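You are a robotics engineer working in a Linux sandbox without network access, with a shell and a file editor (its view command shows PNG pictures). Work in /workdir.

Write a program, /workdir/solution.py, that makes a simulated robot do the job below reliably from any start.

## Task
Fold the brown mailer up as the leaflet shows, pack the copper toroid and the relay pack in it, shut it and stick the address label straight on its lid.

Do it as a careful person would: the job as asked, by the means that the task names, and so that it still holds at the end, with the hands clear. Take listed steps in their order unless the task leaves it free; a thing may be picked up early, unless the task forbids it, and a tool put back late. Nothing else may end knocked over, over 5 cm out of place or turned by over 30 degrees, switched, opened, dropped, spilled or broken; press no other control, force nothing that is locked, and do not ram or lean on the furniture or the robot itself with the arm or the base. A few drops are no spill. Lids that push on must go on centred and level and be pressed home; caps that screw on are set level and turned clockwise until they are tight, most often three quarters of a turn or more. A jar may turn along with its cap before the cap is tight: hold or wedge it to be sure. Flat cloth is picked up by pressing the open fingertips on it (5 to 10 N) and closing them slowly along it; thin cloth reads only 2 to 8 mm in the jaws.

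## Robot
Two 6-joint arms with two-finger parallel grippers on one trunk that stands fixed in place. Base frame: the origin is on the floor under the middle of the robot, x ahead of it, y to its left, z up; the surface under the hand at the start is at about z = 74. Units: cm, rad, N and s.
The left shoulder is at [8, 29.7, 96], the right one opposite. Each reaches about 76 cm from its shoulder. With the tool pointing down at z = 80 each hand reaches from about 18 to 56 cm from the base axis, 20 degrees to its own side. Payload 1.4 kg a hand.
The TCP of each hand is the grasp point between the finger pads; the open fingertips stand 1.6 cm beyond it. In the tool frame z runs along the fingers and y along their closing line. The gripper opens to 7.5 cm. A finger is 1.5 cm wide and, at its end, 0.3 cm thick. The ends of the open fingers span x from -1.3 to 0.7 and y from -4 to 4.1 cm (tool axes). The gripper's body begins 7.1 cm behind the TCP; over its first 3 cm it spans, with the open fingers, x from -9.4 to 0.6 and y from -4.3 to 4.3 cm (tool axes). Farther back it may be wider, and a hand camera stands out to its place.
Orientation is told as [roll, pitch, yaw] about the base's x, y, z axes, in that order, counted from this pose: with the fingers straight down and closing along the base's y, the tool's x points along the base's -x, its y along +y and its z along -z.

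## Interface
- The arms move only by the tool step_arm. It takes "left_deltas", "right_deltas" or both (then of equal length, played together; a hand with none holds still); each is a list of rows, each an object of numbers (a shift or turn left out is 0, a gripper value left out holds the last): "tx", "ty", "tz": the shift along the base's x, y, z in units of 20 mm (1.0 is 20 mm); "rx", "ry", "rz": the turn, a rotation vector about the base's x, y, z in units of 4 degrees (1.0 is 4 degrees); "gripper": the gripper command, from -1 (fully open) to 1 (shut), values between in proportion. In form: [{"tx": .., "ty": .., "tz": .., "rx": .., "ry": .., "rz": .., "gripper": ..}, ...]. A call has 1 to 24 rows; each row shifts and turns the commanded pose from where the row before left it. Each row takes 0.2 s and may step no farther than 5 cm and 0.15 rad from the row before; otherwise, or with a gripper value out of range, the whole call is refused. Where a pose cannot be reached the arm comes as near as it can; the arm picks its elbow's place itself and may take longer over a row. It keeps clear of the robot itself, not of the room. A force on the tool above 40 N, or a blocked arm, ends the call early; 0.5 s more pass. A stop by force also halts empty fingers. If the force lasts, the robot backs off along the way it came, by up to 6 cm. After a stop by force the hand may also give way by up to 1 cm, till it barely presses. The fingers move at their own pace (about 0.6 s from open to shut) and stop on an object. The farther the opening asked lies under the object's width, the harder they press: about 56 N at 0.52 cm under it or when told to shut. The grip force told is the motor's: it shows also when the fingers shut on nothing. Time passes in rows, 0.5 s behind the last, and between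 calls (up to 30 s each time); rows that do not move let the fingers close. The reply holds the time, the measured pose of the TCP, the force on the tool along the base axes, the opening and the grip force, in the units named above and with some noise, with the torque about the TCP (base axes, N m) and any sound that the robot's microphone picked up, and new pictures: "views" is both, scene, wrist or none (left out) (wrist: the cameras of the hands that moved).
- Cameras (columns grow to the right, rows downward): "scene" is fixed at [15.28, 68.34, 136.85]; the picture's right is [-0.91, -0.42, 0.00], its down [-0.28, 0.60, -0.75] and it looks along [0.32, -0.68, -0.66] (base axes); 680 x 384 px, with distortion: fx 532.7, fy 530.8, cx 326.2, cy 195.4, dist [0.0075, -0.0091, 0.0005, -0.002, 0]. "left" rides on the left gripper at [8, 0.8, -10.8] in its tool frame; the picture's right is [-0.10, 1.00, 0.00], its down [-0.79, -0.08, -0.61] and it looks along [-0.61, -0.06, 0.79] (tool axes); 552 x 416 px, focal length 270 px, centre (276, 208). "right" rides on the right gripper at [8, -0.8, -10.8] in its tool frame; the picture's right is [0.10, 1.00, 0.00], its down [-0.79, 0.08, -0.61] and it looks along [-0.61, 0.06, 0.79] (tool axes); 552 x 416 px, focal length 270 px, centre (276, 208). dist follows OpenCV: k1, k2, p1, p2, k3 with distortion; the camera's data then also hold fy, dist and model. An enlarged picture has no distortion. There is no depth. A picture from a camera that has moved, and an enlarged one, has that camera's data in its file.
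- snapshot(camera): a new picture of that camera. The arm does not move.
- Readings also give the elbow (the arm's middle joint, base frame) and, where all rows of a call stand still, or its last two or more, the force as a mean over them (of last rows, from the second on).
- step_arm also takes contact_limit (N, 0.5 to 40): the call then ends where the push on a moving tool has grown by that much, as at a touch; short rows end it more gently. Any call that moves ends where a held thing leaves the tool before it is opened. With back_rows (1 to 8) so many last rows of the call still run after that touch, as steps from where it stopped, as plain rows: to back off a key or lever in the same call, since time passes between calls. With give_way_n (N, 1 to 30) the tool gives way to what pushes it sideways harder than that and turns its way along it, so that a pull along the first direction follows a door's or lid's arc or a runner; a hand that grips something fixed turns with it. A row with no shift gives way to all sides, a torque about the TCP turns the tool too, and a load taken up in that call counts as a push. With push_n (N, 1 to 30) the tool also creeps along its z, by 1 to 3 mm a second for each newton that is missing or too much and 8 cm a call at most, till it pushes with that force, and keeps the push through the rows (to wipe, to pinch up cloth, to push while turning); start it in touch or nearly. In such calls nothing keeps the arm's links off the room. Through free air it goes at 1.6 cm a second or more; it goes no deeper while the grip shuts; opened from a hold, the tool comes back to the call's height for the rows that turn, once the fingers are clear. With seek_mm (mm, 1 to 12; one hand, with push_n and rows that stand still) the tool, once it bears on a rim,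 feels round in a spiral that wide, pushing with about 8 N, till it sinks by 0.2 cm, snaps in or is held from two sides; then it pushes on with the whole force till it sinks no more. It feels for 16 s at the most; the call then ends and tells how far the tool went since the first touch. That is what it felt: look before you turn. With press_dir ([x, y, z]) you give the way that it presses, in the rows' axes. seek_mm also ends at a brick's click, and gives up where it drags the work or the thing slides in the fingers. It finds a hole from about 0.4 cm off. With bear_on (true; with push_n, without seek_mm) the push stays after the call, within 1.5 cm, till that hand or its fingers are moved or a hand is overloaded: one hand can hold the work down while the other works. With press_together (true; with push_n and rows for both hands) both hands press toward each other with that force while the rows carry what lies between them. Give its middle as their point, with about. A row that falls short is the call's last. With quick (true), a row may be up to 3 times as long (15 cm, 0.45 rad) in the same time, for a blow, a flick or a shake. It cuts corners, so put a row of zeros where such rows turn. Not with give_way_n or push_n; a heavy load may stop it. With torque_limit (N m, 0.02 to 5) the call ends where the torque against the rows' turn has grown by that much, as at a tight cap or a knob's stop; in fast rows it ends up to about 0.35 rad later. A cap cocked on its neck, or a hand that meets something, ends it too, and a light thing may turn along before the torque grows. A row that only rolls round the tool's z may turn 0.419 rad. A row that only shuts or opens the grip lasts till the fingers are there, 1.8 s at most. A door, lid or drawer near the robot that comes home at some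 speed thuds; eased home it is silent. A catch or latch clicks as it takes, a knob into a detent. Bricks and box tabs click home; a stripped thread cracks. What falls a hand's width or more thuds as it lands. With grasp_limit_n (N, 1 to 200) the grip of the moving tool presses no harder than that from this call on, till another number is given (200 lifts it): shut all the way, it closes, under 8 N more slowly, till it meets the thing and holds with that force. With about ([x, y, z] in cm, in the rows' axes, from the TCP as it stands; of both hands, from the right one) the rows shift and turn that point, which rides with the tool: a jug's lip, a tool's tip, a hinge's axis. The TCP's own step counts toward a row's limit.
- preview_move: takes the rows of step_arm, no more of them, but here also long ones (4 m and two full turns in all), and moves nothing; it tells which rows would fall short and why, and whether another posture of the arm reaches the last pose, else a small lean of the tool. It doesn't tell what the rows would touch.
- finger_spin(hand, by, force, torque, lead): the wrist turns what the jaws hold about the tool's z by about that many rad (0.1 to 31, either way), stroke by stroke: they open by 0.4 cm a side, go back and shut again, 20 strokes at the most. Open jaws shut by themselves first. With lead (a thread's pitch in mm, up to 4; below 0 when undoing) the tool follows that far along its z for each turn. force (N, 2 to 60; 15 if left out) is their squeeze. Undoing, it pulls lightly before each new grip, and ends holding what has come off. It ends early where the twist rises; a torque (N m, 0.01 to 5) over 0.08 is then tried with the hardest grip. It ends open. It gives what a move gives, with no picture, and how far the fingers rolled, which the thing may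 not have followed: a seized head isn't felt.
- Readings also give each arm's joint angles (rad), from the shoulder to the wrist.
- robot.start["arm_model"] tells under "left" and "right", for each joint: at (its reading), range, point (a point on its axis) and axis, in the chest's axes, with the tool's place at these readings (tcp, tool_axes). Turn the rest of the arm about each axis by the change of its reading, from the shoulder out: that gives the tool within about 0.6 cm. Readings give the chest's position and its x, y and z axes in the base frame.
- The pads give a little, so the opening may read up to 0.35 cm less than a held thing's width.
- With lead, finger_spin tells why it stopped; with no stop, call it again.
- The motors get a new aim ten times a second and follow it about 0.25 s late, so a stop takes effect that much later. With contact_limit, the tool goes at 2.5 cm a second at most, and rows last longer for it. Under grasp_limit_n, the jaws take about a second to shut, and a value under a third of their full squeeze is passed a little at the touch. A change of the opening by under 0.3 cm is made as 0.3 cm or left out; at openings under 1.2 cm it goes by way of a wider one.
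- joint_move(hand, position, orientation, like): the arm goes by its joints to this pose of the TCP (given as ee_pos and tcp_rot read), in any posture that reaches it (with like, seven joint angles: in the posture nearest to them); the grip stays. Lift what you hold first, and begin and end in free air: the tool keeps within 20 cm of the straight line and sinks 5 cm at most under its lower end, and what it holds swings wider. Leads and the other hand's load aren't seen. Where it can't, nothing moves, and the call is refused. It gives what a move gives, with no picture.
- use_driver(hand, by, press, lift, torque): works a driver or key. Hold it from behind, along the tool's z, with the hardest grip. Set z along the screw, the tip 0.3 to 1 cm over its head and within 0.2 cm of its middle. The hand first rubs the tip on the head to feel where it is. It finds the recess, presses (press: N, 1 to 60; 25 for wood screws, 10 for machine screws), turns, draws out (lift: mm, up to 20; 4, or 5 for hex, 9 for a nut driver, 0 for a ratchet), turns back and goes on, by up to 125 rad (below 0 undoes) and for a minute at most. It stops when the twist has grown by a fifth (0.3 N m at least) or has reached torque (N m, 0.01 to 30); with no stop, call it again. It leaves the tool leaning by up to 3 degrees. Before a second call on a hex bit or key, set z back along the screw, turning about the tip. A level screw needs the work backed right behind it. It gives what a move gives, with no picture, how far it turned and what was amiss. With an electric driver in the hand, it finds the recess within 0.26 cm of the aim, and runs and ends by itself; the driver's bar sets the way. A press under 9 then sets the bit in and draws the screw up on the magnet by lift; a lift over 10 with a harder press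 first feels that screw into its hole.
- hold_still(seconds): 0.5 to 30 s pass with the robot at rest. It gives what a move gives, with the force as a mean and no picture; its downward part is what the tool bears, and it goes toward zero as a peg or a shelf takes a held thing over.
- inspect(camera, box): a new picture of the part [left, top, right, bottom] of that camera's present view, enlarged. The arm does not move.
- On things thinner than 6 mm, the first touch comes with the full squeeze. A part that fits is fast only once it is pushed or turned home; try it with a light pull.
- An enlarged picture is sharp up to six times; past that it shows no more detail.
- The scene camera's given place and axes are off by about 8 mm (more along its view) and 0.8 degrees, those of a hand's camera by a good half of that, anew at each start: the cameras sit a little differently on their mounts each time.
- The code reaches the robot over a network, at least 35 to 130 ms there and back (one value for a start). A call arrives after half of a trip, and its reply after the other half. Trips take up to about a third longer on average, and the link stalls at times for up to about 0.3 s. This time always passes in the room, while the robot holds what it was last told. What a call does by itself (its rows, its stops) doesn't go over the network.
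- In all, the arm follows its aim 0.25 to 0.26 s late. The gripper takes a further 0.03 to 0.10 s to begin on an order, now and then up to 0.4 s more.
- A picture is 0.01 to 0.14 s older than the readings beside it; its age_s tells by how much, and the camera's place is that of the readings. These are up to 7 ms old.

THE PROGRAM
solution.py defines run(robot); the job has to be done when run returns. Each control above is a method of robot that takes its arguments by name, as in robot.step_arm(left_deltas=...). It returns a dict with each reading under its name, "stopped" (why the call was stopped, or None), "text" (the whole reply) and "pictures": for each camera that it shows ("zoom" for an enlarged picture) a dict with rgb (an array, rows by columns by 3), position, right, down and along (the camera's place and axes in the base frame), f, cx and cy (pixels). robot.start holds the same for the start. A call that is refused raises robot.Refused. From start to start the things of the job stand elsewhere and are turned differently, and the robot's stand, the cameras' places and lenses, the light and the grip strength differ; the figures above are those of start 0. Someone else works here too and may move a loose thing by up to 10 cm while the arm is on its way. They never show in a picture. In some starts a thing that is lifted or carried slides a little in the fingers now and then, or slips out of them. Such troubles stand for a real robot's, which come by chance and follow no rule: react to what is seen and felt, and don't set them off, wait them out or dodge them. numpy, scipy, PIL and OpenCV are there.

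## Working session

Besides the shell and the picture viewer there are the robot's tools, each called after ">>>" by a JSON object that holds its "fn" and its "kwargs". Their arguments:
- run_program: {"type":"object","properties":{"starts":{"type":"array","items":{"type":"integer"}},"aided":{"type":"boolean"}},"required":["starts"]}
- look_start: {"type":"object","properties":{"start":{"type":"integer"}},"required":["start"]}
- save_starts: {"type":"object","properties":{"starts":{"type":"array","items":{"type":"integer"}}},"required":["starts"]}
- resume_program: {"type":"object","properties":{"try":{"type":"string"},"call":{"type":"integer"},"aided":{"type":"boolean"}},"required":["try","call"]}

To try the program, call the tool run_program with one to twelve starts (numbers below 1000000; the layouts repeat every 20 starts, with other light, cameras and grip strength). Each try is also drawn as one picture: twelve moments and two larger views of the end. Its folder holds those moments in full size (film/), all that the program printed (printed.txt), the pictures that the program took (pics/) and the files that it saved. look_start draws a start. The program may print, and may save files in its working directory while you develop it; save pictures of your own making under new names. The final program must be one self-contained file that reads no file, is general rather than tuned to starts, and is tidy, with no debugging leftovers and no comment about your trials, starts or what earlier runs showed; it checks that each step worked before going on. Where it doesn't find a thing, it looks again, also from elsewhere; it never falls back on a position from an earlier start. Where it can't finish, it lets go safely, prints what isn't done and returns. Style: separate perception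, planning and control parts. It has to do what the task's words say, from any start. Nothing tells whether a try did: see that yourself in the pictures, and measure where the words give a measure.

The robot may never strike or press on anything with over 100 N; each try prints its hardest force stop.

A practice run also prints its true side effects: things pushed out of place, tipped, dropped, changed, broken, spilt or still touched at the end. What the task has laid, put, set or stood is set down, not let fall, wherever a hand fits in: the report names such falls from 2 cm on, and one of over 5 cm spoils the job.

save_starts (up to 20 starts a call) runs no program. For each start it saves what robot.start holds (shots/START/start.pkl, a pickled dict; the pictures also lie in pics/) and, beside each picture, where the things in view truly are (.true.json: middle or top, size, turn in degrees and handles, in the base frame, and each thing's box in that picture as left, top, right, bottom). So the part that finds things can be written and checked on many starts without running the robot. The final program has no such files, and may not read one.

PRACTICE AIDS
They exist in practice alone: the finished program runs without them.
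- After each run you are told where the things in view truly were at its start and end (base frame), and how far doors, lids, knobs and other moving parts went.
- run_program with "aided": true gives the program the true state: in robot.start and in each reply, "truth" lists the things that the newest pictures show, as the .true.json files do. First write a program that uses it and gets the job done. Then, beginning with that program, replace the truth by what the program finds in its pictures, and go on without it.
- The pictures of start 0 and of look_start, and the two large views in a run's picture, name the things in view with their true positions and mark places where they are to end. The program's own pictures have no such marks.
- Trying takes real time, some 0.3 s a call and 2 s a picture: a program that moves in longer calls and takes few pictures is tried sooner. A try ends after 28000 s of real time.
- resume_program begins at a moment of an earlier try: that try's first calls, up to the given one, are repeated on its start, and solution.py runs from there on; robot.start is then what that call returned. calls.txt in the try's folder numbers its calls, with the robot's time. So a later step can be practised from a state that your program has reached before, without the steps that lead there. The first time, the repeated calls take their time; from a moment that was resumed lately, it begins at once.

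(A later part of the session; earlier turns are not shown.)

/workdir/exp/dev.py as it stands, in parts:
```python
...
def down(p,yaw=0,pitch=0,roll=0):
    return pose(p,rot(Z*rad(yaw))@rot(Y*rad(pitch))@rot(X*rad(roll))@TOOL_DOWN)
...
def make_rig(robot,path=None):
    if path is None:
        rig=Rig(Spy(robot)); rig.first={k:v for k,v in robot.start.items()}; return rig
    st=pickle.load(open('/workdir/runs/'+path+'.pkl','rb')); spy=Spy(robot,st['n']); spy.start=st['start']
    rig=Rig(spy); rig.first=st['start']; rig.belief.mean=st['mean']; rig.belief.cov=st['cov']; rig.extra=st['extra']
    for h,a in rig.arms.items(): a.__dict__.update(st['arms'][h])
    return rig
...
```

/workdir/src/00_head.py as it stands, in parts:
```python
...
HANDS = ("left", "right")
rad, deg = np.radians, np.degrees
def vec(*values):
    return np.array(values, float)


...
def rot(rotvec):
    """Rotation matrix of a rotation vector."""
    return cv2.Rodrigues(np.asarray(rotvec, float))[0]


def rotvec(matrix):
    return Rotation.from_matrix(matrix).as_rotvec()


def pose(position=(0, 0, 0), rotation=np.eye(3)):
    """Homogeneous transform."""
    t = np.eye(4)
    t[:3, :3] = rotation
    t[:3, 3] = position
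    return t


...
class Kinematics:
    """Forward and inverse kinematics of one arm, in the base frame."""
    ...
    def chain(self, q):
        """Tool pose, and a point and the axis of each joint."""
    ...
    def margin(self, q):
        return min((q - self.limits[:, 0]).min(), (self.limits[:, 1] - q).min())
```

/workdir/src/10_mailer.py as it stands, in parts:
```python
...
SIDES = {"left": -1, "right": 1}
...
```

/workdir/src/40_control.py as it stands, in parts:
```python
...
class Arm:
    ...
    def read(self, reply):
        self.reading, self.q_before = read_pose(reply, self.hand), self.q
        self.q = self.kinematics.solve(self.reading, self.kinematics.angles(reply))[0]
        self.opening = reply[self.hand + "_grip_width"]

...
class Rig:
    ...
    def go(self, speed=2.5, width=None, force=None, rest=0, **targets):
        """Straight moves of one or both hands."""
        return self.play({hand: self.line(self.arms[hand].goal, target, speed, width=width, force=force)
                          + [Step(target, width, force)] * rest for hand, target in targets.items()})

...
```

```bash
cd /workdir && cat src/40_control.py exp/dev.py
```

```text
# ---------------------------------------------------------------- control

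OPEN = 7.5
JOINT_SLACK = rad([0.06, 0.07, 0.08, 0.15, 0.15, 0.4])
JOINT_FRICTION = rad([0.4, 1.2, 1.0, 0.75, 0.8, 0.8])  # how far each joint trails its command
JOINT_STIFFNESS = vec(80, 80, 80, 10, 10, 10) * 100  # N cm / rad


class Arm:
    """One arm: turns true tool poses into commands, with its errors and friction allowed for."""

    def __init__(self, start, hand, belief):
        self.hand, self.belief = hand, belief
        self.kinematics = Kinematics(start, hand)
        self.drive, self.trim, self.lead, self.q = np.zeros(6), np.zeros(6), np.zeros(6), None
        self.friction = np.array([JOINT_FRICTION, JOINT_FRICTION])
        self.width = OPEN
        self.read(start)
        self.command = self.reading
        self.aim = self.sent = self.q
        self.nominal_mount = self.mount = inv(self.reading) @ Picture(start["pictures"][hand], hand).read

    def read(self, reply):
        self.reading, self.q_before = read_pose(reply, self.hand), self.q
        self.q = self.kinematics.solve(self.reading, self.kinematics.angles(reply))[0]
        self.opening = reply[self.hand + "_grip_width"]

    def basis(self, q):
        return error_basis(self.kinematics, q, self.drive)

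    def true_pose(self, q):
        return twisted(self.kinematics.chain(q)[0], self.belief.arm_error(self.hand, self.basis(q)))

    @property
    def tool(self):
        return self.true_pose(self.q)

    @property
    def goal(self):
        return self.true_pose(self.aim)

    @property
    def miss(self):
        """How far the fingertips are from their aim."""
        tips = [[0, s * self.width / 2, TIP] for s in (-1, 1)]
        read, aimed = (apply(self.kinematics.chain(q)[0], tips) for q in (self.q, self.aim))
        return np.linalg.norm(read - aimed, axis=1).max()

    def joints_for(self, target, seed):
        """Joint readings at which the tool is truly at the target, and the miss in cm."""
        q = seed
        for _ in range(2):
            error = self.belief.arm_error(self.hand, self.basis(q))
            q, miss = self.kinematics.solve(twisted(target, -error), q)
        return q, miss

    def learn_friction(self):
        """After a move in free air: takes each joint's lag as its friction in that direction."""
        lag = (self.sent - self.q) * np.sign(self.drive)
        moved = (np.abs(self.drive) > 0.99) & (np.abs(self.q - self.q_before) > rad(0.15))
        side, joint = (self.drive > 0).astype(int)[moved], np.flatnonzero(moved)
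        self.friction[side, joint] = np.clip(lag[moved], 0.2 * JOINT_FRICTION[moved], 2 * JOINT_FRICTION[moved])

    def correct(self):
        """Sets the leads so that the next row takes out what is left of the last move's error."""
        error = self.aim - self.q
        off = np.abs(error) > JOINT_SLACK
        onward = off & (error * self.drive > 0)
        self.trim = np.where(onward, np.clip(self.trim + 0.9 * error, -JOINT_FRICTION * 1.5, JOINT_FRICTION * 1.5),
                             np.where(off, 0, self.trim))
        self.drive = np.where(off, np.sign(error), self.drive)

    def row(self, q, force=None):
        """The next command on the way to these joint angles, while pushing with a force."""
        lead = np.zeros(6)
        if force is not None:
            tool, points, axes = self.kinematics.chain(q)
            lead = np.cross(axes, apply(tool, [0, 0, TIP]) - points) @ force / JOINT_STIFFNESS
        drive = np.clip(self.drive + (q - self.aim + 0.2 * (lead - self.lead)) / rad(0.05), -1, 1)
        self.trim = np.where(drive * self.drive > 0, self.trim, 0) * np.exp(-np.abs(q - self.aim) / rad(15))
        self.drive, self.aim, self.lead = drive, q, lead
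        q = q + 0.8 * drive * np.where(drive > 0, self.friction[1], self.friction[0]) + self.trim + lead
        self.sent = q
        target = self.kinematics.chain(np.clip(q, *(self.kinematics.limits + [0.004, -0.004]).T))[0]
        distance, angle = gap(self.command, target)
        target = blend(self.command, target, min(1.0, 4.9 / max(distance, 1e-9), 0.148 / max(angle, 1e-9)))
        shift = (target[:3, 3] - self.command[:3, 3]) / 2
        turn = deg(rotvec(target[:3, :3] @ self.command[:3, :3].T)) / 4
        self.command = target
        row = dict(zip(("tx", "ty", "tz", "rx", "ry", "rz"), map(float, np.r_[shift, turn])))
        row["gripper"] = float(np.clip(1 - 2 * self.width / OPEN, -1, 1))
        return row


class Step:
    """One row's aim for one hand."""

    def __init__(self, target, width=None, force=None):
        self.target, self.width, self.force = target, width, force


class Rig:
    """The robot: both arms and the cameras."""

    def __init__(self, robot):
        self.robot, self.belief = robot, Belief()
        self.arms = {hand: Arm(robot.start, hand, self.belief) for hand in HANDS}
        self.reply = robot.start

    def send(self, rows, **options):
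        self.reply = self.robot.step_arm(**{hand + "_deltas": r for hand, r in rows.items()}, **options)
        for arm in self.arms.values():
            arm.read(self.reply)
        if "out of reach" in self.reply["text"]:
            raise RuntimeError("fell short")
        if self.reply["stopped"]:
            print("stopped:", self.reply["stopped"])
            for hand in rows:
                self.arms[hand].command, self.arms[hand].aim = self.arms[hand].reading, self.arms[hand].q
        return not self.reply["stopped"]

    def play(self, paths, **options):
        """Plays lists of steps, one for each hand, together."""
        count = max(map(len, paths.values()))
        for first in range(0, count, 24):
            rows = {hand: [] for hand in paths}
            for i in range(first, min(first + 24, count)):
                for hand, path in paths.items():
                    arm, step = self.arms[hand], path[min(i, len(path) - 1)]
                    q, miss = arm.joints_for(step.target, arm.aim)
                    if miss > 0.3:
                        raise RuntimeError(f"out of reach {hand} {miss:.1f} {q}")
                    arm.width = arm.width if step.width is None else step.width
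                    rows[hand].append(arm.row(q, step.force))
            if not self.send(rows, **options):
                return False
        return True

    def line(self, start, end, speed=2.5, **step):
        distance, angle = gap(start, end)
        count = max(1, math.ceil(max(distance / speed, angle / min(0.1, speed * 0.06))))
        return [Step(blend(start, end, (i + 1) / count), **step) for i in range(count)]

    def go(self, speed=2.5, width=None, force=None, rest=0, **targets):
        """Straight moves of one or both hands."""
        return self.play({hand: self.line(self.arms[hand].goal, target, speed, width=width, force=force)
                          + [Step(target, width, force)] * rest for hand, target in targets.items()})

    def settle(self, *hands, within=0.08, tries=4):
        """In free air: corrects the hands until their fingertips are where they were sent."""
        for attempt in range(tries):
            arms = [self.arms[hand] for hand in hands if self.arms[hand].miss > within]
            if not arms:
                break
            for arm in arms:
                if attempt:
                    arm.correct()
                else:
                    arm.learn_friction()
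                    arm.trim = np.zeros(6)
            self.send({arm.hand: [arm.row(arm.aim) for _ in range(2)] for arm in arms})

    def wrap_picture(self, data, source):
        picture = Picture(data, source)
        if source != "scene":
            arm = self.arms[source]
            picture.tool, picture.basis, picture.mount = arm.reading, arm.basis(arm.q), arm.mount
        self.belief.place_camera(picture)
        return picture

    def picture(self, source, box=None):
        if box is None:
            return self.wrap_picture(self.robot.snapshot(camera=source)["pictures"][source], source)
        reply = self.robot.inspect(camera=source, box=[int(v) for v in box])
        return self.wrap_picture(reply["pictures"]["zoom"], source)
import pickle,time,os
np.set_printoptions(precision=2,suppress=True,linewidth=200)
def down(p,yaw=0,pitch=0,roll=0):
    return pose(p,rot(Z*rad(yaw))@rot(Y*rad(pitch))@rot(X*rad(roll))@TOOL_DOWN)
class Spy:
    """counts calls, keeps the newest truth"""
    def __init__(s,robot,n=0): s.r=robot; s.n=n; s.start=robot.start; s.Refused=robot.Refused; s.truth={}; s.eat(robot.start)
    def eat(s,r):
        s.fresh={t['name'].replace('brown mailer ',''):t for t in (r.get('truth') or [])}; s.truth.update(s.fresh)
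    def __getattr__(s,name):
        def f(**k):
            s.n+=1; r=getattr(s.r,name)(**k); s.eat(r)
            for l in r['text'].split('\n'):
                if name not in('inspect','snapshot') and l.strip() and not l.startswith(('time','left_','right_','chest','truth','picture','left joints','right joints')): print('   [%d] %s'%(s.n,l[:260]))
            return r
        return f
def state_of(rig):
    return dict(n=rig.robot.n,mean=rig.belief.mean,cov=rig.belief.cov,start=rig.first,arms={h:{k:v for k,v in a.__dict__.items() if k not in('belief','kinematics')} for h,a in rig.arms.items()},extra=getattr(rig,'extra',{}))
def checkpoint(rig,name):
    pickle.dump(state_of(rig),open(name+'.pkl','wb')); print('CHECKPOINT',name,'call',rig.robot.n)
def make_rig(robot,path=None):
    if path is None:
        rig=Rig(Spy(robot)); rig.first={k:v for k,v in robot.start.items()}; return rig
    st=pickle.load(open('/workdir/runs/'+path+'.pkl','rb')); spy=Spy(robot,st['n']); spy.start=st['start']
    rig=Rig(spy); rig.first=st['start']; rig.belief.mean=st['mean']; rig.belief.cov=st['cov']; rig.extra=st['extra']
    for h,a in rig.arms.items(): a.__dict__.update(st['arms'][h])
    return rig
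def overlay(rig,p,name):
    im=cv2.cvtColor(p.rgb,cv2.COLOR_RGB2BGR).copy(); poses=OUTLINE.placed(rig.belief)[0]
    for t,(_,_,_,c) in zip(poses,PANELS.values()):
        cv2.polylines(im,[(p.project(apply(t,c))*16).astype('i4')],True,(0,255,0),1,cv2.LINE_AA,4)
    cv2.imwrite(name+'.png',im)
def true_box(rig):
    m=rig.robot.truth['brown mailer']; return pose(m['centre'][:2]+[74],rot(Z*rad(m['yaw'])))
SHOT=[0]
def shot(rig,tag='',at=(0,3,3),r=17,hands=()):
    if 'sc' not in rig.__dict__: rig.sc=rig.wrap_picture(rig.first['pictures']['scene'],'scene')
    c=apply(rig.belief.box,at); u=rig.sc.project(c); w=r*rig.sc.f/np.linalg.norm(c-rig.sc.pose[:3,3]); S=rig.sc.size
    p=rig.picture('scene',[max(0,u[0]-w*1.4),max(0,u[1]-w*.8),min(S[0],u[0]+w*1.4),min(S[1],u[1]+w*.8)])
    SHOT[0]+=1; cv2.imwrite('s%02d_%s.png'%(SHOT[0],tag),p.rgb[...,::-1]); fr=dict(rig.robot.fresh)
    for h in hands:
        q=rig.picture(h); cv2.imwrite('s%02d_%s_%s.png'%(SHOT[0],tag,h),q.rgb[...,::-1]); fr.update(rig.robot.fresh)
    m=fr.get('brown mailer',{}); ab=lambda n:''.join(w[0] for w in n.split()) if n not in('lid',) else n
    print(SHOT[0],tag,m.get('centre'),m.get('yaw'),m.get('tilt'),' '.join('%s=%d'%(ab(n),t['now']) for n,t in sorted(fr.items()) if 'now' in t and abs(t['now'])>.6))
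    return p
def terr(rig,h):
    a=rig.arms[h]; return np.r_[a.tool[:3,3]-a.goal[:3,3],deg(rotvec(a.tool[:3,:3]@a.goal[:3,:3].T))]
def calibrate_dev(rig):
    m=rig.robot.truth['brown mailer']; c=np.array(m['centre']); rig.belief.set_flat(c,rad(m['yaw']),.1)
    rig.go(left=down([32,40,96]),right=down([32,-40,96]))
    for h,s in SIDES.items():
        arm=rig.arms[h]; rig.go(**{h:down([36,-s*30,92])})
        p=rig.picture(h,[166,135,386,235]); mt=find_fingertips(p,arm.nominal_mount); print(h,'mount shift',(mt@inv(arm.nominal_mount))[:3,3]); arm.mount=mt
        for d,yaw,pitch,roll in [([5,-10,14],0,0,0),([3,-4,10],50,-25,0),([0,0,10],-20,-25,20),([0,-4,9],30,0,-25),([3,-9,8],80,-10,0),([3,0,8],0,-20,0)]:
            rig.go(**{h:down(c+[d[0],s*d[1],d[2]],s*yaw,pitch,s*roll)},rest=2); rig.belief.hand_moved(h)
            e=terr(rig,h); p=rig.picture(h); t0=arm.tool; n=fit_mailer(rig.belief,[p]); print(h,n,'track',e,'innov',arm.tool[:3,3]-t0[:3,3],deg(gap(arm.tool,t0)[1]).round(2))
        overlay(rig,p,'cal_'+h); rig.go(**{h:down([32,-s*35,94])})
    p=rig.picture('scene'); print('scene',fit_mailer(rig.belief,[p],(10,6,4,3,3))); overlay(rig,p,'cal_scene'); print(rig.belief.mean[rig.belief.part['box']])

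def tp(rig,p,yaw=0,pitch=0,roll=0,at=(0,0,TIP),M=None):
    """tool pose with its point `at` on box-frame point p; yaw 0 = camera toward the front wall; pitch<0: points toward -x_tool side; """
    M=rig.belief.box if M is None else M
    R=M[:3,:3]@rot(Z*rad(90))@down(0,yaw,pitch,roll)[:3,:3]
    return pose(apply(M,p)-R@np.array(at,float),R)
def tipin(rig,h,at=(0,0,TIP),M=None):
    return apply(inv(rig.belief.box if M is None else M)@rig.arms[h].tool,at)

def peek(rig,at=(0,0,2),r=12):
    """true angles only"""
    if 'sc' not in rig.__dict__: rig.sc=rig.wrap_picture(rig.first['pictures']['scene'],'scene')
    c=apply(rig.belief.box,at); u=rig.sc.project(c); w=r*rig.sc.f/np.linalg.norm(c-rig.sc.pose[:3,3]); S=rig.sc.size
    rig.robot.inspect(camera='scene',box=[int(v) for v in (max(0,u[0]-w*1.4),max(0,u[1]-w*.8),min(S[0],u[0]+w*1.4),min(S[1],u[1]+w*.8))])
    return {n:t['now'] for n,t in rig.robot.fresh.items() if 'now' in t}
```

```bash
cd /workdir && cat exp/e15.py exp/e18.py; ls runs; ls start0/pics; cat shots/14/pics/000_scene.true.json | head -c 5000
```

```text
def run(robot):
    rig=make_rig(robot,'011_start14/cal'); B=rig.belief.box; M=B[:3,:3]; U=M[:,0]; V=-6.8; a=rig.arms['right']
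    for w,lean,dl,f in [(0,-8,0,3),(0,-8,0,6),(0,-8,-.4,4),(7.5,3,0,5)]:
        m=rig.robot.truth['brown mailer']; du=np.dot(np.array(m['centre'])-B[:3,3],U); E=12.66+du
        at=(0,-w/2,TIP) if w else (0,.28,TIP)
        L=lambda u,z:tp(rig,[u,V,z],0,0,-25)
        T=lambda u,z,l=0:tp(rig,[u,V,z],0,0,lean+l,at=at)
        rig.play({'left':rig.line(rig.arms['left'].goal,L(-7.5,1.2),width=0),'right':rig.line(a.goal,T(E+.25,1.2),width=w)}); rig.settle('left','right')
        rig.go(speed=.5,left=L(-7.5,.15),right=T(E+.25,0))
        rig.play({'left':[Step(L(-7.5,.15),force=-Z*f) for f in (5,10,15)],'right':[Step(T(E+.25,0),force=-Z*f) for f in (2,4,6)]})
        rig.play({'left':[Step(L(-7.5+.4*s,.15),force=-Z*15+U*9*s) for s in (.25,.5,.75,1,1,1)],'right':[Step(T(E+.25,0),force=-Z*6-U*f*s) for s in (.25,.5,.75,1)]}); print('TRY',w,lean,dl,f)
        rig.play({'right':[Step(T(E+.25,0),force=-U*f-Z*n) for n in (4,2,0)],'left':[Step(L(-7.2,.15),force=-Z*15+U*f)]})
        def P(t):
            r=rad(t); return Step(T(E+.15-4.16*(1-np.cos(r)),4.16*np.sin(r),dl*t),force=-f*(U*np.cos(r)+Z*np.sin(r)))
        for t in range(0,60,8):
            rig.play({'right':[P(t+k) for k in (2,4,6,8)]}); g=peek(rig,(10,-7,1),5).get('right front ear',-1); p=tipin(rig,'right',at)
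            print('  ',t+8,g,p,'tipangle %.1f radius %.2f'%(deg(np.arctan2(p[2],p[0]-E+4.16)),np.hypot(p[2],p[0]-E+4.16)),deg(a.sent-a.q))
            if t>10 and g<t/3: break
        else:
            checkpoint(rig,'up'); shot(rig,'up',(10,-7,1),5)
            rig.go(speed=1,right=T(E+2,3.5)); shot(rig,'free',(10,-7,1),5); rig.robot.hold_still(seconds=10); shot(rig,'free',(10,-7,1),5); return
        rig.go(speed=1,right=T(E+1.5,2.5)); rig.go(speed=1,left=L(-7.5,1.2)); shot(rig,'free',(10,-7,1),5)
def run(robot):
    rig=make_rig(robot,'025_start14/up'); B=rig.belief.box; M=B[:3,:3]; U=M[:,0]; V=-6.8; a=rig.arms['right']; at=(0,.28,TIP)
    T=lambda u,z,l=0:tp(rig,[u,V,z],0,0,l,at=at)
    A=(9,-7,2); G=lambda:peek(rig,A,5).get('right front ear')
    def P(t,f,l):
        r=rad(t); return Step(T(8.7+4.16*np.cos(r),4.16*np.sin(r),l),force=-f*(U*np.cos(r-.4)+Z*np.sin(r-.4)))
    rig.play({'left':[Step(tp(rig,[-7.3,V,.15],0,0,-25),force=-Z*14)],'right':[P(t,4,-8+(t-60)*.8) for t in range(62,85,4)]}); print(G(),tipin(rig,'right',at))
    rig.go(speed=.4,right=T(9.6,2.7,12)); print(G(),tipin(rig,'right',at))
    def Q(th):
        r=rad(th); return T(8.7+2.9*np.cos(r)+.1*np.sin(r),2.9*np.sin(r)-.3*np.cos(r)*(th>90),12)
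    lo=70
    for hi,w in ((110,0),(110,0),(110,10),(110,30),(110,60),(180,0),(180,30)):
        rig.play({'right':[Step(Q(t)) for t in range(lo,hi+1,10)]+[Step(Q(hi))]}); 
        for k in range(0,w,30): rig.robot.hold_still(seconds=min(30,w))
        g=G(); lo=hi-80 if hi<150 else 70
        rig.play({'right':[Step(Q(t)) for t in range(hi,lo-1,-10)][:5]+[Step(Q(lo+10))]+[Step(T(12.5,2.9,12))]}); g1=G(); rig.robot.hold_still(seconds=10); print(hi,w,g,g1,G()); lo=60
    rig.go(right=T(12.5,6,12)); rig.go(right=T(6,6,12)); rig.go(right=T(6,2.9,12))
    for lo in (60,30,0):
        rig.play({'right':[Step(T(8.7+2.9*np.cos(rad(t))-.8*np.sin(rad(t)),2.9*np.sin(rad(t))+.2,12)) for t in range(130,lo-1,-10)]}); g=G()
        rig.play({'right':[Step(T(8.7+2.9*np.cos(rad(t))-.8*np.sin(rad(t)),2.9*np.sin(rad(t))+.2,12)) for t in range(lo,131,10)]}); print('reverse',lo,g,G())
    rig.robot.hold_still(seconds=10); print(G())
002_start4
003_start4
004_start4
005_start17
006_start1
007_start1
008_start0
009_start19
010_start14
011_start14
012_start14
013_start14
014_start14
015_start14
016_start14
017_start14
018_start14
019_start14
020_start14
021_start14
022_start14
023_start14
024_start14
025_start14
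026_start14
027_start14
028_start14
000_left.json
000_left.png
000_right.json
000_right.png
000_scene.json
000_scene.png
{"time_s": 0.0, "things": [{"name": "brown mailer", "centre": [38.2, 2.4, 74.1], "size": [17.6, 9.1, 0.3], "yaw": -85.0, "tilt": 0, "foot_top_z": [74.0, 74.3], "box": [324, 226, 362, 262]}, {"name": "copper toroid", "centre": [48.5, 26.3, 74.8], "size": [4.6, 4.6, 1.7], "yaw": 20.0, "tilt": 0, "foot_top_z": [74.0, 75.7], "box": [279, 276, 295, 291]}, {"name": "brown mailer inside", "top": [38.6, 2.4, 74.3], "size": [13.2, 6.4], "yaw": -85.0}, {"name": "relay pack", "centre": [32.5, 27.2, 74.8], "size": [6.6, 4.2, 1.7], "yaw": -124.0, "tilt": 0, "foot_top_z": [74.0, 75.7], "box": [326, 285, 354, 308]}, {"name": "address label", "centre": [57.9, -29.0, 81.6], "size": [8.0, 5.2, 0.0], "yaw": -109.0, "tilt": 0, "foot_top_z": [81.5, 81.6], "box": [303, 165, 315, 174]}, {"name": "brown mailer left wall top", "centre": [36.9, 17.1, 74.1], "moves": "turns", "axis": [1.0, 0.09, 0.0], "pivot": [37.0, 16.8, 74.1], "now": -0.0, "shut_open": [90.0, 0.0], "box": [320, 269, 349, 275]}, {"name": "brown mailer left inner wall", "centre": [36.7, 20.1, 74.1], "handles": [[36.5, 22.1, 74.1]], "moves": "turns", "axis": [1.0, 0.09, 0.0], "pivot": [36.9, 17.4, 74.1], "now": -0.0, "shut_open": [90.0, 0.0], "box": [317, 271, 349, 287]}, {"name": "brown mailer left outer wall", "centre": [37.2, 14.0, 74.1], "moves": "turns", "axis": [1.0, 0.09, 0.0], "pivot": [37.5, 11.2, 74.1], "now": -0.0, "shut_open": [90.0, 0.0], "box": [319, 258, 353, 274]}, {"name": "brown mailer right front ear", "centre": [32.0, -8.7, 74.1], "handles": [[32.5, -10.0, 74.1]], "moves": "turns", "axis": [-1.0, -0.09, 0.0], "pivot": [31.6, -6.7, 74.1], "now": -0.0, "shut_open": [90.0, 0.0], "box": [362, 222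, 378, 232]}, {"name": "brown mailer left front ear", "centre": [30.2, 12.1, 74.1], "handles": [[30.4, 13.6, 74.1]], "moves": "turns", "axis": [1.0, 0.09, 0.0], "pivot": [30.1, 10.2, 74.1], "now": -0.0, "shut_open": [90.0, 0.0], "box": [352, 262, 371, 273]}, {"name": "brown mailer front wall", "centre": [31.0, 1.7, 74.1], "moves": "turns", "axis": [-0.09, 1.0, 0.0], "pivot": [33.7, 2.0, 74.1], "now": 0.0, "shut_open": [90.0, 0.0], "box": [353, 229, 379, 264]}, {"name": "brown mailer left back ear", "centre": [44.5, 13.4, 74.1], "handles": [[44.0, 14.8, 74.1]], "moves": "turns", "axis": [1.0, 0.09, 0.0], "pivot": [44.9, 11.5, 74.1], "now": 0.0, "shut_open": [90.0, 0.0], "box": [306, 255, 323, 266]}, {"name": "brown mailer right outer wall", "centre": [39.3, -9.2, 74.1], "moves": "turns", "axis": [-1.0, -0.09, 0.0], "pivot": [39.0, -6.4, 74.1], "now": -0.0, "shut_open": [90.0, 0.0], "box": [340, 216, 364, 228]}, {"name": "brown mailer right wall top", "centre": [39.5, -12.4, 74.1], "moves": "turns", "axis": [-1.0, -0.09, 0.0], "pivot": [39.5, -12.0, 74.1], "now": -0.0, "shut_open": [90.0, 0.0], "box": [340, 215, 363, 219]}, {"name": "brown mailer right inner wall", "centre": [39.8, -15.4, 74.1], "handles": [[40.0, -17.4, 74.1]], "moves": "turns", "axis": [-1.0, -0.09, 0.0], "pivot": [39.6, -12.7, 74.1], "now": -0.0, "shut_open": [90.0, 0.0], "box": [340, 207, 365, 218]}, {"name": "brown mailer left lid wing", "centre": [51.8, 13.3, 74.1], "handles": [[52.5, 15.3, 74.1]], "moves": "turns", "axis": [1.0, 0.09, 0.0], "pivot": [51.9, 11.3, 74.1], "now": 0.0, "shut_open": [90.0, 0.0], "box": [281, 250, 306, 262]}]}
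```

View /workdir/start0/pics/000_scene.png

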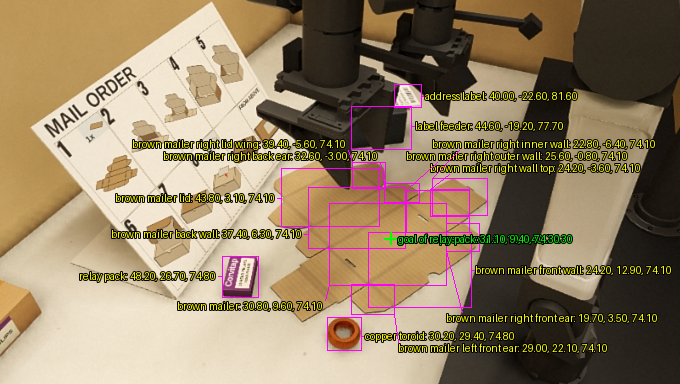

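```bash
cd /workdir && cat an3.py mont.py build.py lay.py; ls v pics
```

```text
import pickle,glob,re
for f in sorted(glob.glob('src/*.py')): exec(open(f).read())
np.set_printoptions(precision=2,suppress=True,linewidth=200)
S,start=pickle.load(open('coll.pkl','rb')); KR=Kinematics(start,'right'); KL=Kinematics(start,'left')
def frames(K,q):
    t,p,ax=K.chain(q); c=apply(t,[-4.4,0,-16.6])
    f=unit(p[3]-p[2]); n=np.cross(ax[3],f); w=unit(c-p[3]); o=unit(p[4]-c)
    return t,p,ax,c,f,n,w,o
def spheres(F,x):
    t,p,ax,c,f,n,w,o=F; P=[];R=[]
    def cap(a,b,r,k):
        for s in np.linspace(0,1,k): P.append(a+s*(b-a)); R.append(r)
    cap(p[3]-20*f+x[0]*n,p[3]-3*f+x[1]*n,x[2],8)
    cap(p[3]-x[3]*ax[3],p[3]+x[3]*ax[3],x[4],3)
    cap(p[3]+x[5]*o+2*w,c+x[6]*o,x[7],3)
    cap(c-x[8]*o,c+x[9]*o,x[10],3)
    cap(apply(t,[-4.4,0,-16]),apply(t,[-4.4,0,-10]),x[11],4)
    for xx in np.linspace(-4.4-x[12],-4.4+x[13],4): cap(apply(t,[xx,-x[14],x[16]]),apply(t,[xx,x[14],x[16]]),x[15],4)
    cap(apply(t,[x[17],0,-6]),apply(t,[0,0,1]),x[18],5); cap(apply(t,[x[19],0,-6]),apply(t,[0,0,1]),x[18],6)
    cap(apply(t,[3,0,-11.7]),apply(t,[8.7,0,-11.7]),x[20],3)
    return np.array(P),np.array(R)
x0=vec(3,0,3.2,1,3.8,3,4,2.5,0.5,2,3.8,3.8,3.5,3.5,3,2.3,-8.7,-.5,1.2,-7,1)
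FS=[(frames(KL,a),frames(KR,b)) for a,b,h in S]; hit=np.array([s[2] for s in S])>0
def dist(x,arg=False):
    out=[]
    for A,B in FS:
        P,R=spheres(A,x);Q,T=spheres(B,x); D=np.linalg.norm(P[:,None]-Q[None],axis=2)-R[:,None]-T[None]
        out.append(np.unravel_index(D.argmin(),D.shape) if arg else D.min())
    return np.array(out)
def res(x):
    d=dist(x); return np.r_[np.where(hit,d,np.minimum(d,0)),(x-x0)*.15]
r=least_squares(res,x0,loss='cauchy',f_scale=.4,max_nfev=25); x=r.x; print(x0);print(x); d=dist(x)
print(np.percentile(d[hit],[0,2,5,10,25,50,75,90,95,98,100])); print(np.sort(d[~hit])[:8])
a=dist(x,True); print([(tuple(int(v) for v in a[i]),round(float(d[i]),1)) for i in np.flatnonzero(hit&(abs(d)>1))])
np.save('collx.npy',x)
import sys,cv2,numpy as np
# usage: mont.py out ncols width files...
out,nc,w=sys.argv[1],int(sys.argv[2]),int(sys.argv[3])
ims=[]
for f in sys.argv[4:]:
    im=cv2.imread(f)
    if im is None: continue
    s=w/im.shape[1]; im=cv2.resize(im,None,fx=s,fy=s,interpolation=cv2.INTER_AREA if s<1 else cv2.INTER_CUBIC)
    cv2.putText(im,f.split('/')[-1][:-4],(4,14),0,0.45,(255,0,255),1); ims.append(im)
rows=[]
for i in range(0,len(ims),nc):
    r=ims[i:i+nc]; h=max(x.shape[0] for x in r)
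    R=np.zeros((h,w*nc,3),np.uint8)
    for j,x in enumerate(r): R[:x.shape[0],j*w:j*w+x.shape[1]]=x[:,:w]
    rows.append(R)
cv2.imwrite(out,np.vstack(rows),[1,90])
import sys,glob
parts=[open(f).read() for f in sorted(glob.glob('src/*.py'))]
parts+=[open(f).read() for f in sys.argv[1:]]
open('solution.py','w').write('\n\n'.join(p.strip('\n')+'\n' for p in parts))
compile(open('solution.py').read(),'solution.py','exec')
import pickle,json
for f in ['src/00_head.py','src/10_mailer.py','src/20_belief.py']: exec(open(f).read())
S=3.4; ims=[]
for i in range(20):
    st=pickle.load(open(f'shots/{i}/start.pkl','rb'))
    xs=np.arange(90,0,-1/S); ys=np.arange(55,-62,-1/S); YY,XX=np.meshgrid(ys,xs); W=np.stack([XX,YY,0*XX+74],-1)
    out=np.zeros(XX.shape+(3,),'u1')
    for c in ['left','right','scene']:
        p=Picture(st['pictures'][c],c); im=sample(p.rgb,p.project(W)); ok=im.max(2)>np.where(out.max(2)>90,90,out.max(2))
        out[ok]=im[ok]
    out=out[...,::-1].copy()
    for x in range(10,90,10): cv2.line(out,(0,int((90-x)*S)),(8,int((90-x)*S)),(0,0,255)); cv2.putText(out,str(x),(9,int((90-x)*S)+4),0,.35,(0,0,255))
    cv2.putText(out,str(i),(360,20),0,.7,(255,0,255),2); ims.append(out)
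cv2.imwrite('v/a.jpg',np.vstack([np.hstack(ims[r*5:r*5+5]) for r in range(4)]),[1,88])
pics:

v:
a.jpg
a.png
b.jpg
m0.jpg
m1.jpg
rect.png
```

```bash
cd /workdir
cat > an4.py <<'E'
import pickle,glob,json
exec(open('src/00_head.py').read())
np.set_printoptions(precision=3,suppress=True,linewidth=200)
for i in range(20):
    st=pickle.load(open(f'shots/{i}/start.pkl','rb'))
    T={}
    for f in glob.glob(f'shots/{i}/pics/*.true.json'):
        for t in json.load(open(f))['things']: T[t['name']]=t
    g=lambda n:(T[n]['centre'],T[n]['yaw']) if n in T else None
    print(i,st['chest position'],g('brown mailer'),'tor',g('copper toroid'),'rel',g('relay pack'),'lab',g('address label'),[n for n in T if 'mailer' not in n and n not in('copper toroid','relay pack','address label','label feeder')])
for h in HANDS:
    K=Kinematics(st,h); t,p,a=K.chain(np.zeros(6)); print(h);print(t);print(p);print(a);print(deg(K.limits).T)
E
python3 an4.py
```

```text
0 [0.02, 0.01, 96.01] ([30.8, 9.6, 74.1], -117.0) tor ([30.2, 29.4, 74.8], 84.0) rel ([48.2, 26.7, 74.8], -68.0) lab ([40.0, -22.6, 81.6], -54.0) []
1 [0.01, 0.01, 96.01] ([36.0, -9.8, 74.1], 124.0) tor ([37.2, 8.5, 74.8], -155.0) rel ([46.8, 29.0, 74.8], 97.0) lab ([36.9, -48.6, 81.6], -89.0) []
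2 [0.02, 0.0, 95.98] ([45.6, 7.0, 74.1], 89.0) tor ([28.5, 27.8, 74.8], -85.0) rel ([51.6, 34.6, 74.8], 172.0) lab ([26.8, -36.8, 81.6], -93.0) []
3 [-0.01, -0.0, 96.0] ([33.1, -7.2, 74.1], -93.0) tor ([49.9, 7.8, 74.8], 71.0) rel ([60.4, 19.8, 74.8], -178.0) lab ([42.9, -42.1, 81.6], -123.0) []
4 [-0.0, 0.01, 95.97] ([28.0, 1.7, 74.1], -69.0) tor ([41.0, 26.6, 74.8], -108.0) rel ([39.5, 42.8, 74.8], -5.0) lab ([45.9, -28.7, 81.6], -71.0) []
5 [-0.01, 0.0, 95.99] ([42.9, 6.6, 74.1], -85.0) tor ([46.2, 35.8, 74.8], 150.0) rel ([58.9, 34.9, 74.8], 101.0) lab ([47.5, -33.1, 81.6], -98.0) []
6 [0.01, -0.0, 96.0] ([40.5, -18.6, 74.1], -122.0) tor ([39.6, 15.6, 74.8], -147.0) rel ([51.1, 12.3, 74.8], -7.0) lab ([59.3, -41.1, 81.6], -88.0) []
7 [0.0, 0.01, 95.99] ([36.9, -14.9, 74.1], 33.0) tor ([31.6, 25.6, 74.8], -70.0) rel ([42.2, 24.0, 74.8], -156.0) lab ([40.9, -35.9, 81.6], -113.0) []
8 [0.01, 0.0, 96.0] ([38.1, -0.1, 74.1], -115.0) tor ([38.3, 25.6, 74.8], 46.0) rel ([59.7, 42.0, 74.8], 77.0) lab ([44.9, -31.8, 81.6], -81.0) []
9 [-0.02, 0.0, 96.0] ([26.3, -1.3, 74.1], -97.0) tor ([36.2, 23.3, 74.8], -121.0) rel ([35.5, 34.2, 74.8], 17.0) lab ([42.4, -36.0, 81.6], -95.0) []
10 [0.01, -0.0, 95.99] ([25.5, -16.6, 74.1], -122.0) tor ([48.3, 11.3, 74.8], 145.0) rel ([24.9, 3.9, 74.8], 35.0) lab ([42.7, -47.8, 81.6], -89.0) []
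11 [0.01, -0.01, 96.01] ([21.6, 0.2, 74.1], -94.0) tor ([52.8, 14.5, 74.8], -104.0) rel ([43.4, 32.5, 74.8], -103.0) lab ([43.9, -39.9, 81.6], -58.0) []
12 [0.01, -0.01, 96.02] ([23.6, -9.1, 74.1], -89.0) tor ([41.9, 17.2, 74.8], -102.0) rel ([50.2, 12.8, 74.8], 21.0) lab ([32.5, -43.5, 81.6], -109.0) []
13 [-0.01, -0.0, 96.0] ([27.1, -6.3, 74.1], -87.0) tor ([36.2, 21.5, 74.8], -39.0) rel ([49.9, 8.3, 74.8], 79.0) lab ([43.1, -32.5, 81.6], -77.0) []
14 [-0.01, -0.0, 96.01] ([38.2, 2.4, 74.1], -85.0) tor ([48.5, 26.3, 74.8], 20.0) rel ([32.5, 27.2, 74.8], -124.0) lab ([57.9, -29.0, 81.6], -109.0) []
15 [-0.02, 0.0, 95.99] ([34.5, -11.0, 74.1], -91.0) tor ([55.3, 6.2, 74.8], -60.0) rel ([46.5, 23.6, 74.8], 26.0) lab ([54.0, -36.1, 81.6], -58.0) []
16 [-0.0, 0.01, 96.01] ([23.1, -3.7, 74.1], -99.0) tor ([50.1, 19.9, 74.8], -89.0) rel ([45.8, 32.9, 74.8], 64.0) lab ([26.5, -45.5, 81.6], -69.0) []
17 [-0.01, -0.01, 95.99] ([32.1, 3.0, 74.1], -99.0) tor ([60.8, 12.6, 74.8], -39.0) rel ([38.3, 34.7, 74.8], -48.0) lab ([38.1, -37.2, 81.6], -107.0) []
18 [0.01, 0.0, 96.02] ([43.3, 4.7, 74.1], -78.0) tor ([66.2, 42.3, 74.8], -167.0) rel ([69.3, 26.1, 74.8], -130.0) lab ([59.8, -31.3, 81.6], -67.0) []
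19 [-0.01, -0.0, 96.0] ([30.3, -0.6, 74.1], -69.0) tor ([32.9, 25.7, 74.8], -103.0) rel ([41.0, 26.3, 74.8], -147.0) lab ([34.3, -40.2, 81.6], -53.0) []
left
[[  1.      0.     -0.      6.392]
 [ -0.     -0.     -1.     13.368]
 [ -0.      1.     -0.    154.284]
 [  0.      0.      0.      1.   ]]
[[  5.99   30.     91.91 ]
 [  7.991  29.997  96.   ]
 [  7.994  29.997 122.398]
 [  1.998  29.999 146.89 ]
 [ -1.956  29.999 154.282]
 [  1.995  26.47  154.281]]
[[ 0.  0. -1.]
 [ 0.  1.  0.]
 [ 0.  1. -0.]
 [ 0.  1.  0.]
 [-1. -0.  0.]
 [ 0.  1.  0.]]
[[-148.  -88.    2.  -88.    2. -118.]
 [ 173.  118.  175.   88.  178.  118.]]
right
[[  1.      0.      0.      6.394]
 [ -0.      0.      1.    -13.376]
 [  0.     -1.      0.    154.301]
 [  0.      0.      0.      1.   ]]
[[  5.99  -30.     91.91 ]
 [  7.986 -29.997  96.   ]
 [  7.994 -29.998 122.402]
 [  1.989 -30.004 146.896]
 [ -1.963 -30.001 154.301]
 [  1.992 -26.476 154.298]]
[[ 0.  0.  1.]
 [ 0.  1.  0.]
 [ 0.  1. -0.]
 [ 0.  1. -0.]
 [ 1. -0.  0.]
 [ 0.  1.  0.]]
[[-148.  -88.    2.  -88.    2. -118.]
 [ 173.  118.  175.   88.  178.  118.]]
```

```bash
cd /workdir && cat exp/e17.py; grep -h "body" runs/*/printed.txt | head -3; grep -l preview exp/*.py
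```

```text
import re
def run(robot):
    rig=make_rig(robot,'011_start14/cal'); rng=np.random.default_rng(1); R=rig.arms['right']; L=rig.arms['left']; data=[]
    def rows(a,ts):
        out=[];c=a.command
        for t in ts:
            d=(t[:3,3]-c[:3,3])/2; r=deg(rotvec(t[:3,:3]@c[:3,:3].T))/4; out.append(dict(zip(("tx","ty","tz","rx","ry","rz"),map(float,np.r_[d,r])))); c=t
        return out
    def rand(a,s,c):
        while 1:
            t=down(c,-s*rng.uniform(-30,130),0,0); t[:3,:3]=rot(rad([rng.uniform(-45,20)*s,rng.uniform(-45,25),0]))@t[:3,:3]
            q,m=a.kinematics.solve(t,a.q)
            if m<.05 and a.kinematics.margin(q)>.1: return t
    for i in range(14):
        lt=rand(L,1,vec(rng.uniform(28,46),rng.uniform(-4,6),rng.uniform(82,86)))
        rig.go(speed=4,width=0,right=down([34,-32,92],30)); q=L.kinematics.solve(lt,L.q)[0]
        try: rig.go(speed=4,width=0,left=L.true_pose(q))
        except RuntimeError as e: print(e); L.command=L.reading; L.aim=L.q; continue
        for k in range(22):
            rt=rand(R,-1,lt[:3,3]+vec(rng.uniform(-12,10),rng.uniform(-3,3),rng.uniform(-5,5)))
            ts=[pose(rt[:3,3]-Y*d,rt[:3,:3]) for d in np.linspace(28,0,15)]
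            r=robot.preview_move(right_deltas=rows(R,ts)); tx=r['text']
            data.append(dict(ql=L.q.copy(),lcmd=L.command.copy(),ts=ts,text=tx))
            if i==0 and k<3: print(tx[:400])
    pickle.dump(dict(data=data,start=rig.first),open('log.pkl','wb'))
   [41] right hand would fall short: row 10, 11, 12, 13, 14, 15, 16, 17, 18, 19, 20 (row 10: the arm would meet the robot's body; short by 0.5 cm and 0.0 rad; no clear posture reaches the last pose from here)
exp/e17.py
exp/e8.py
```

```bash
cd /workdir && cat > src/30_reach.py <<'E'
# ---------------------------------------------------------------- planning: what the arms can reach

WRIST = vec(-4.4, 0, -16.62)  # where the last two joints' axes meet, in the tool frame


def _between(a, b, count):
    return [np.asarray(a) + (np.asarray(b) - np.asarray(a)) * share for share in np.linspace(0, 1, count)]


# Balls that cover a hand with shut fingers (x, y, z in the tool frame, and radius).
HAND_BALLS = np.array(
    _between((0, 0, 1.0, 0.5), (-0.3, 0, -6, 1.1), 6) + _between((-1.2, 0, -0.2, 0.5), (-7.6, 0, -6, 1.1), 6)
    + [(x, y, -8.2, 1.0) for x in (-8.6, -5.9, -3.2, -0.4) for y in (-3.5, -1.2, 1.2, 3.5)]
    + [(-4.4, 0, -12.5, 3.3), (*WRIST, 4.0)] + _between((1.5, 0, -11.7, 0.9), (8.7, 0, -11.7, 1.7), 4))


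class Postures:
    """Closed-form joint angles of one arm for an array of tool poses, and balls that cover the arm."""

    UPPER, FORE, FORE_SKEW, LINK = 26.4, 25.22, rad(13.76), 7.39

    def __init__(self, kinematics, tools):
        side = -SIDES[kinematics.hand]
        column, shoulder_z = kinematics.points[0], kinematics.points[1, 2]
        axes, origin = tools[..., :3, :3], tools[..., :3, 3]
        wrist = origin + axes @ WRIST
        away = (wrist - column) * [1, 1, 0]
        distance = np.linalg.norm(away, axis=-1)
        out = away / distance[..., None]
        across = np.cross(Z, out)
        dot = lambda a, b: np.sum(a * b, -1)
        in_plane = lambda angle: out * np.sin(angle)[..., None] + Z * np.cos(angle)[..., None]
        along = axes[..., 2]
        dip = (np.arctan2(dot(along, out), along[..., 2]) + rad(80)) % rad(360) - rad(80)
        link, knuckle = in_plane(dip), in_plane(dip + rad(90))
        r, z = distance - self.LINK * np.sin(dip) - 2.0, wrist[..., 2] - self.LINK * np.cos(dip) - shoulder_z
        bend = np.arccos(np.clip((r ** 2 + z ** 2 - self.UPPER ** 2 - self.FORE ** 2) / (2 * self.UPPER * self.FORE), -1, 1))
        lift = np.arctan2(r, z) - np.arctan2(self.FORE * np.sin(bend), self.UPPER + self.FORE * np.cos(bend))
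        elbow = bend + self.FORE_SKEW
        spin = np.arctan2(-side * dot(axes[..., 0], np.cross(along, knuckle)), dot(axes[..., 0], knuckle))
        self.q = np.stack([-side * np.arctan2(out[..., 1], out[..., 0]), lift, elbow, dip - lift - elbow,
                           np.arccos(np.clip(-side * dot(along, across), -1, 1)), spin], -1)
        low, high = kinematics.limits.T
        self.margin = np.minimum(np.minimum(self.q - low, high - self.q).min(-1), bend - rad(25))

        fourth, fore = wrist - self.LINK * link, in_plane(lift + bend)
        arm = (_between(fourth - 24 * fore, fourth - 5 * fore, 6) + [fourth - 1.1 * across, fourth + 1.1 * across]
               + _between(fourth + 2 * link - 5.2 * knuckle, wrist - 6.2 * knuckle, 3))
        hand = origin[..., None, :] + np.einsum("...ij,nj->...ni", axes, HAND_BALLS[:, :3])
        self.centres = np.concatenate([hand, np.stack(arm, -2)], -2)
        self.radii = np.r_[HAND_BALLS[:, 3], [3.0] * 6, [4.3] * 2, [3.7] * 3]


def clearance(a, b, radii):
    """Least distance between two sets of balls; leading axes broadcast."""
    apart = np.linalg.norm(a[..., :, None, :] - b[..., None, :, :], axis=-1)
    return (apart - radii[:, None] - radii[None, :]).min((-1, -2))
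E
cat > exp/e19.py <<'E'
def run(robot):
    rig=make_rig(robot,'011_start14/cal'); rng=np.random.default_rng(1); R=rig.arms['right']; data=[]
    def rows(a,ts):
        out=[];c=a.command
        for t in ts:
            d=(t[:3,3]-c[:3,3])/2; r=deg(rotvec(t[:3,:3]@c[:3,:3].T))/4; out.append(dict(zip(("tx","ty","tz","rx","ry","rz"),map(float,np.r_[d,r])))); c=t
        return out
    rig.go(speed=4,width=0,left=down([34,50,96],0),right=down([34,-15,90],30))
    while len(data)<220:
        t=down([32,rng.uniform(-50,15),rng.choice([76,76,78,82,88,94])],rng.uniform(-30,130)); t[:3,:3]=rot(rad([rng.uniform(-20,40),rng.uniform(-35,25),0]))@t[:3,:3]
        ts=np.array([pose(t[:3,3]-X*d,t[:3,:3]) for d in np.arange(0,20,1.)])
        if Postures(R.kinematics,ts).margin[:12].min()<.05: continue
        data.append(dict(ts=ts,text=robot.preview_move(right_deltas=rows(R,ts))['text']))
    pickle.dump(dict(data=data,start=rig.first),open('log.pkl','wb'))
E
cat > an5.py <<'E'
import pickle,glob,re
for f in sorted(glob.glob('src/*.py')): exec(open(f).read())
np.set_printoptions(precision=2,suppress=True,linewidth=200)
S,start=pickle.load(open('coll.pkl','rb')); KR=Kinematics(start,'right'); KL=Kinematics(start,'left')
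TL=np.array([KL.chain(a)[0] for a,b,h in S]); TR=np.array([KR.chain(b)[0] for a,b,h in S]); hit=np.array([s[2] for s in S])>0
A=Postures(KL,TL); B=Postures(KR,TR); print(deg(abs(A.q-[s[0] for s in S]).max(0)),deg(abs(B.q-[s[1] for s in S]).max(0)))
d=clearance(A.centres,B.centres,A.radii); print(np.percentile(d[hit],[0,2,5,10,25,50,75,90,95,98,100]))
E
python3 an5.py; python3 build.py exp/dev.py exp/e19.py
```

```text
[0.02 0.07 0.03 0.05 0.01 0.02] [0.03 0.09 0.07 0.1  0.01 0.03]
[-2.52 -1.72 -1.39 -1.24 -0.82 -0.33  0.06  0.33  0.6   0.79  1.38]
```

>>> {"fn": "resume_program", "kwargs": {"try": "011_start14", "call": 32, "aided": true}}

```text
start 14: the program ran to its end; ended at 73 s after 221 calls; force stops 0; side effects: none; picture: runs/029_start14/film.png
truly, at the start (base frame, cm): brown mailer middle [38.2, 2.4, 74.1], turned -85.0 degrees; copper toroid middle [48.5, 26.3, 74.8], turned 20.0 degrees; brown mailer inside top [38.6, 2.4, 74.3], turned -85.0 degrees; relay pack middle [32.5, 27.2, 74.8], turned -124.0 degrees; address label middle [57.9, -29.0, 81.6], turned -109.0 degrees; brown mailer left wall top middle [36.9, 17.1, 74.1], turned to -0.0 degrees (shut 90.0, open 0.0); brown mailer left inner wall middle [36.7, 20.1, 74.1], turned to -0.0 degrees (shut 90.0, open 0.0); brown mailer left outer wall middle [37.2, 14.0, 74.1], turned to -0.0 degrees (shut 90.0, open 0.0); brown mailer right front ear middle [32.0, -8.7, 74.1], turned to -0.0 degrees (shut 90.0, open 0.0); brown mailer left front ear middle [30.2, 12.1, 74.1], turned to -0.0 degrees (shut 90.0, open 0.0); brown mailer front wall middle [31.0, 1.7, 74.1], turned to 0.0 degrees (shut 90.0, open 0.0); brown mailer left back ear middle [44.5, 13.4, 74.1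], turned to 0.0 degrees (shut 90.0, open 0.0); brown mailer right outer wall middle [39.3, -9.2, 74.1], turned to -0.0 degrees (shut 90.0, open 0.0); brown mailer right wall top middle [39.5, -12.4, 74.1], turned to -0.0 degrees (shut 90.0, open 0.0); brown mailer right inner wall middle [39.8, -15.4, 74.1], turned to -0.0 degrees (shut 90.0, open 0.0); brown mailer left lid wing middle [51.8, 13.3, 74.1], turned to 0.0 degrees (shut 90.0, open 0.0)
truly, at the end (base frame, cm): brown mailer middle [38.2, 2.4, 74.1], turned -85.0 degrees; copper toroid middle [48.5, 26.3, 74.8], turned 20.0 degrees; brown mailer inside top [38.6, 2.4, 74.3], turned -85.0 degrees; relay pack middle [32.5, 27.2, 74.8], turned -124.0 degrees; address label middle [57.9, -29.0, 81.6], turned -109.0 degrees; brown mailer right inner wall middle [39.8, -15.4, 74.1], turned to -0.0 degrees (shut 90.0, open 0.0); brown mailer right wall top middle [39.5, -12.4, 74.1], turned to -0.0 degrees (shut 90.0, open 0.0); brown mailer right front ear middle [32.0, -8.7, 74.1], turned to -0.0 degrees (shut 90.0, open 0.0); brown mailer right outer wall middle [39.3, -9.2, 74.1], turned to -0.0 degrees (shut 90.0, open 0.0); brown mailer right back ear middle [46.3, -7.4, 74.1], turned to 0.0 degrees (shut 90.0, open 0.0); brown mailer front wall middle [31.0, 1.7, 74.1], turned to 0.0 degrees (shut 90.0, open 0.0); brown mailer back wall middle [45.6, 3.0, 74.1], turned to -0.0 degrees (shut 90.0, open 0.0); brown mailer right lid wing middle [53.6, -6.0, 74.1], turned to 0.0 degrees (shut 90.0, open 0.0); brown mailer lid middle [52.7, 3.7, 74.1], turned to -0.0 degrees (shut 90.0, open 0.0); brown mailer left front ear middle [30.2, 12.1, 74.1], turned to -0.0 degrees (shut 90.0, open 0.0); brown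 mailer left outer wall middle [37.2, 14.0, 74.1], turned to -0.0 degrees (shut 90.0, open 0.0)
truly, parts that move: brown mailer left wall top turns from 90 (shut) to 0 (open) degrees: -0 at the start, -0 to -0 on the way, -0 at the end; brown mailer left inner wall turns from 90 (shut) to 0 (open) degrees: -0 at the start, -0 to -0 on the way, -0 at the end; brown mailer left outer wall turns from 90 (shut) to 0 (open) degrees: -0 at the start, -0 to -0 on the way, -0 at the end; brown mailer right front ear turns from 90 (shut) to 0 (open) degrees: -0 at the start, -0 to -0 on the way, -0 at the end; brown mailer left front ear turns from 90 (shut) to 0 (open) degrees: -0 at the start, -0 to -0 on the way, -0 at the end; brown mailer front wall turns from 90 (shut) to 0 (open) degrees: 0 at the start, 0 to 0 on the way, 0 at the end; brown mailer left back ear turns from 90 (shut) to 0 (open) degrees: 0 at the start, 0 to 0 on the way, 0 at the end; brown mailer right outer wall turns from 90 (shut) to 0 (open) degrees: -0 at the start, -0 to -0 on the way, -0 at the end
```

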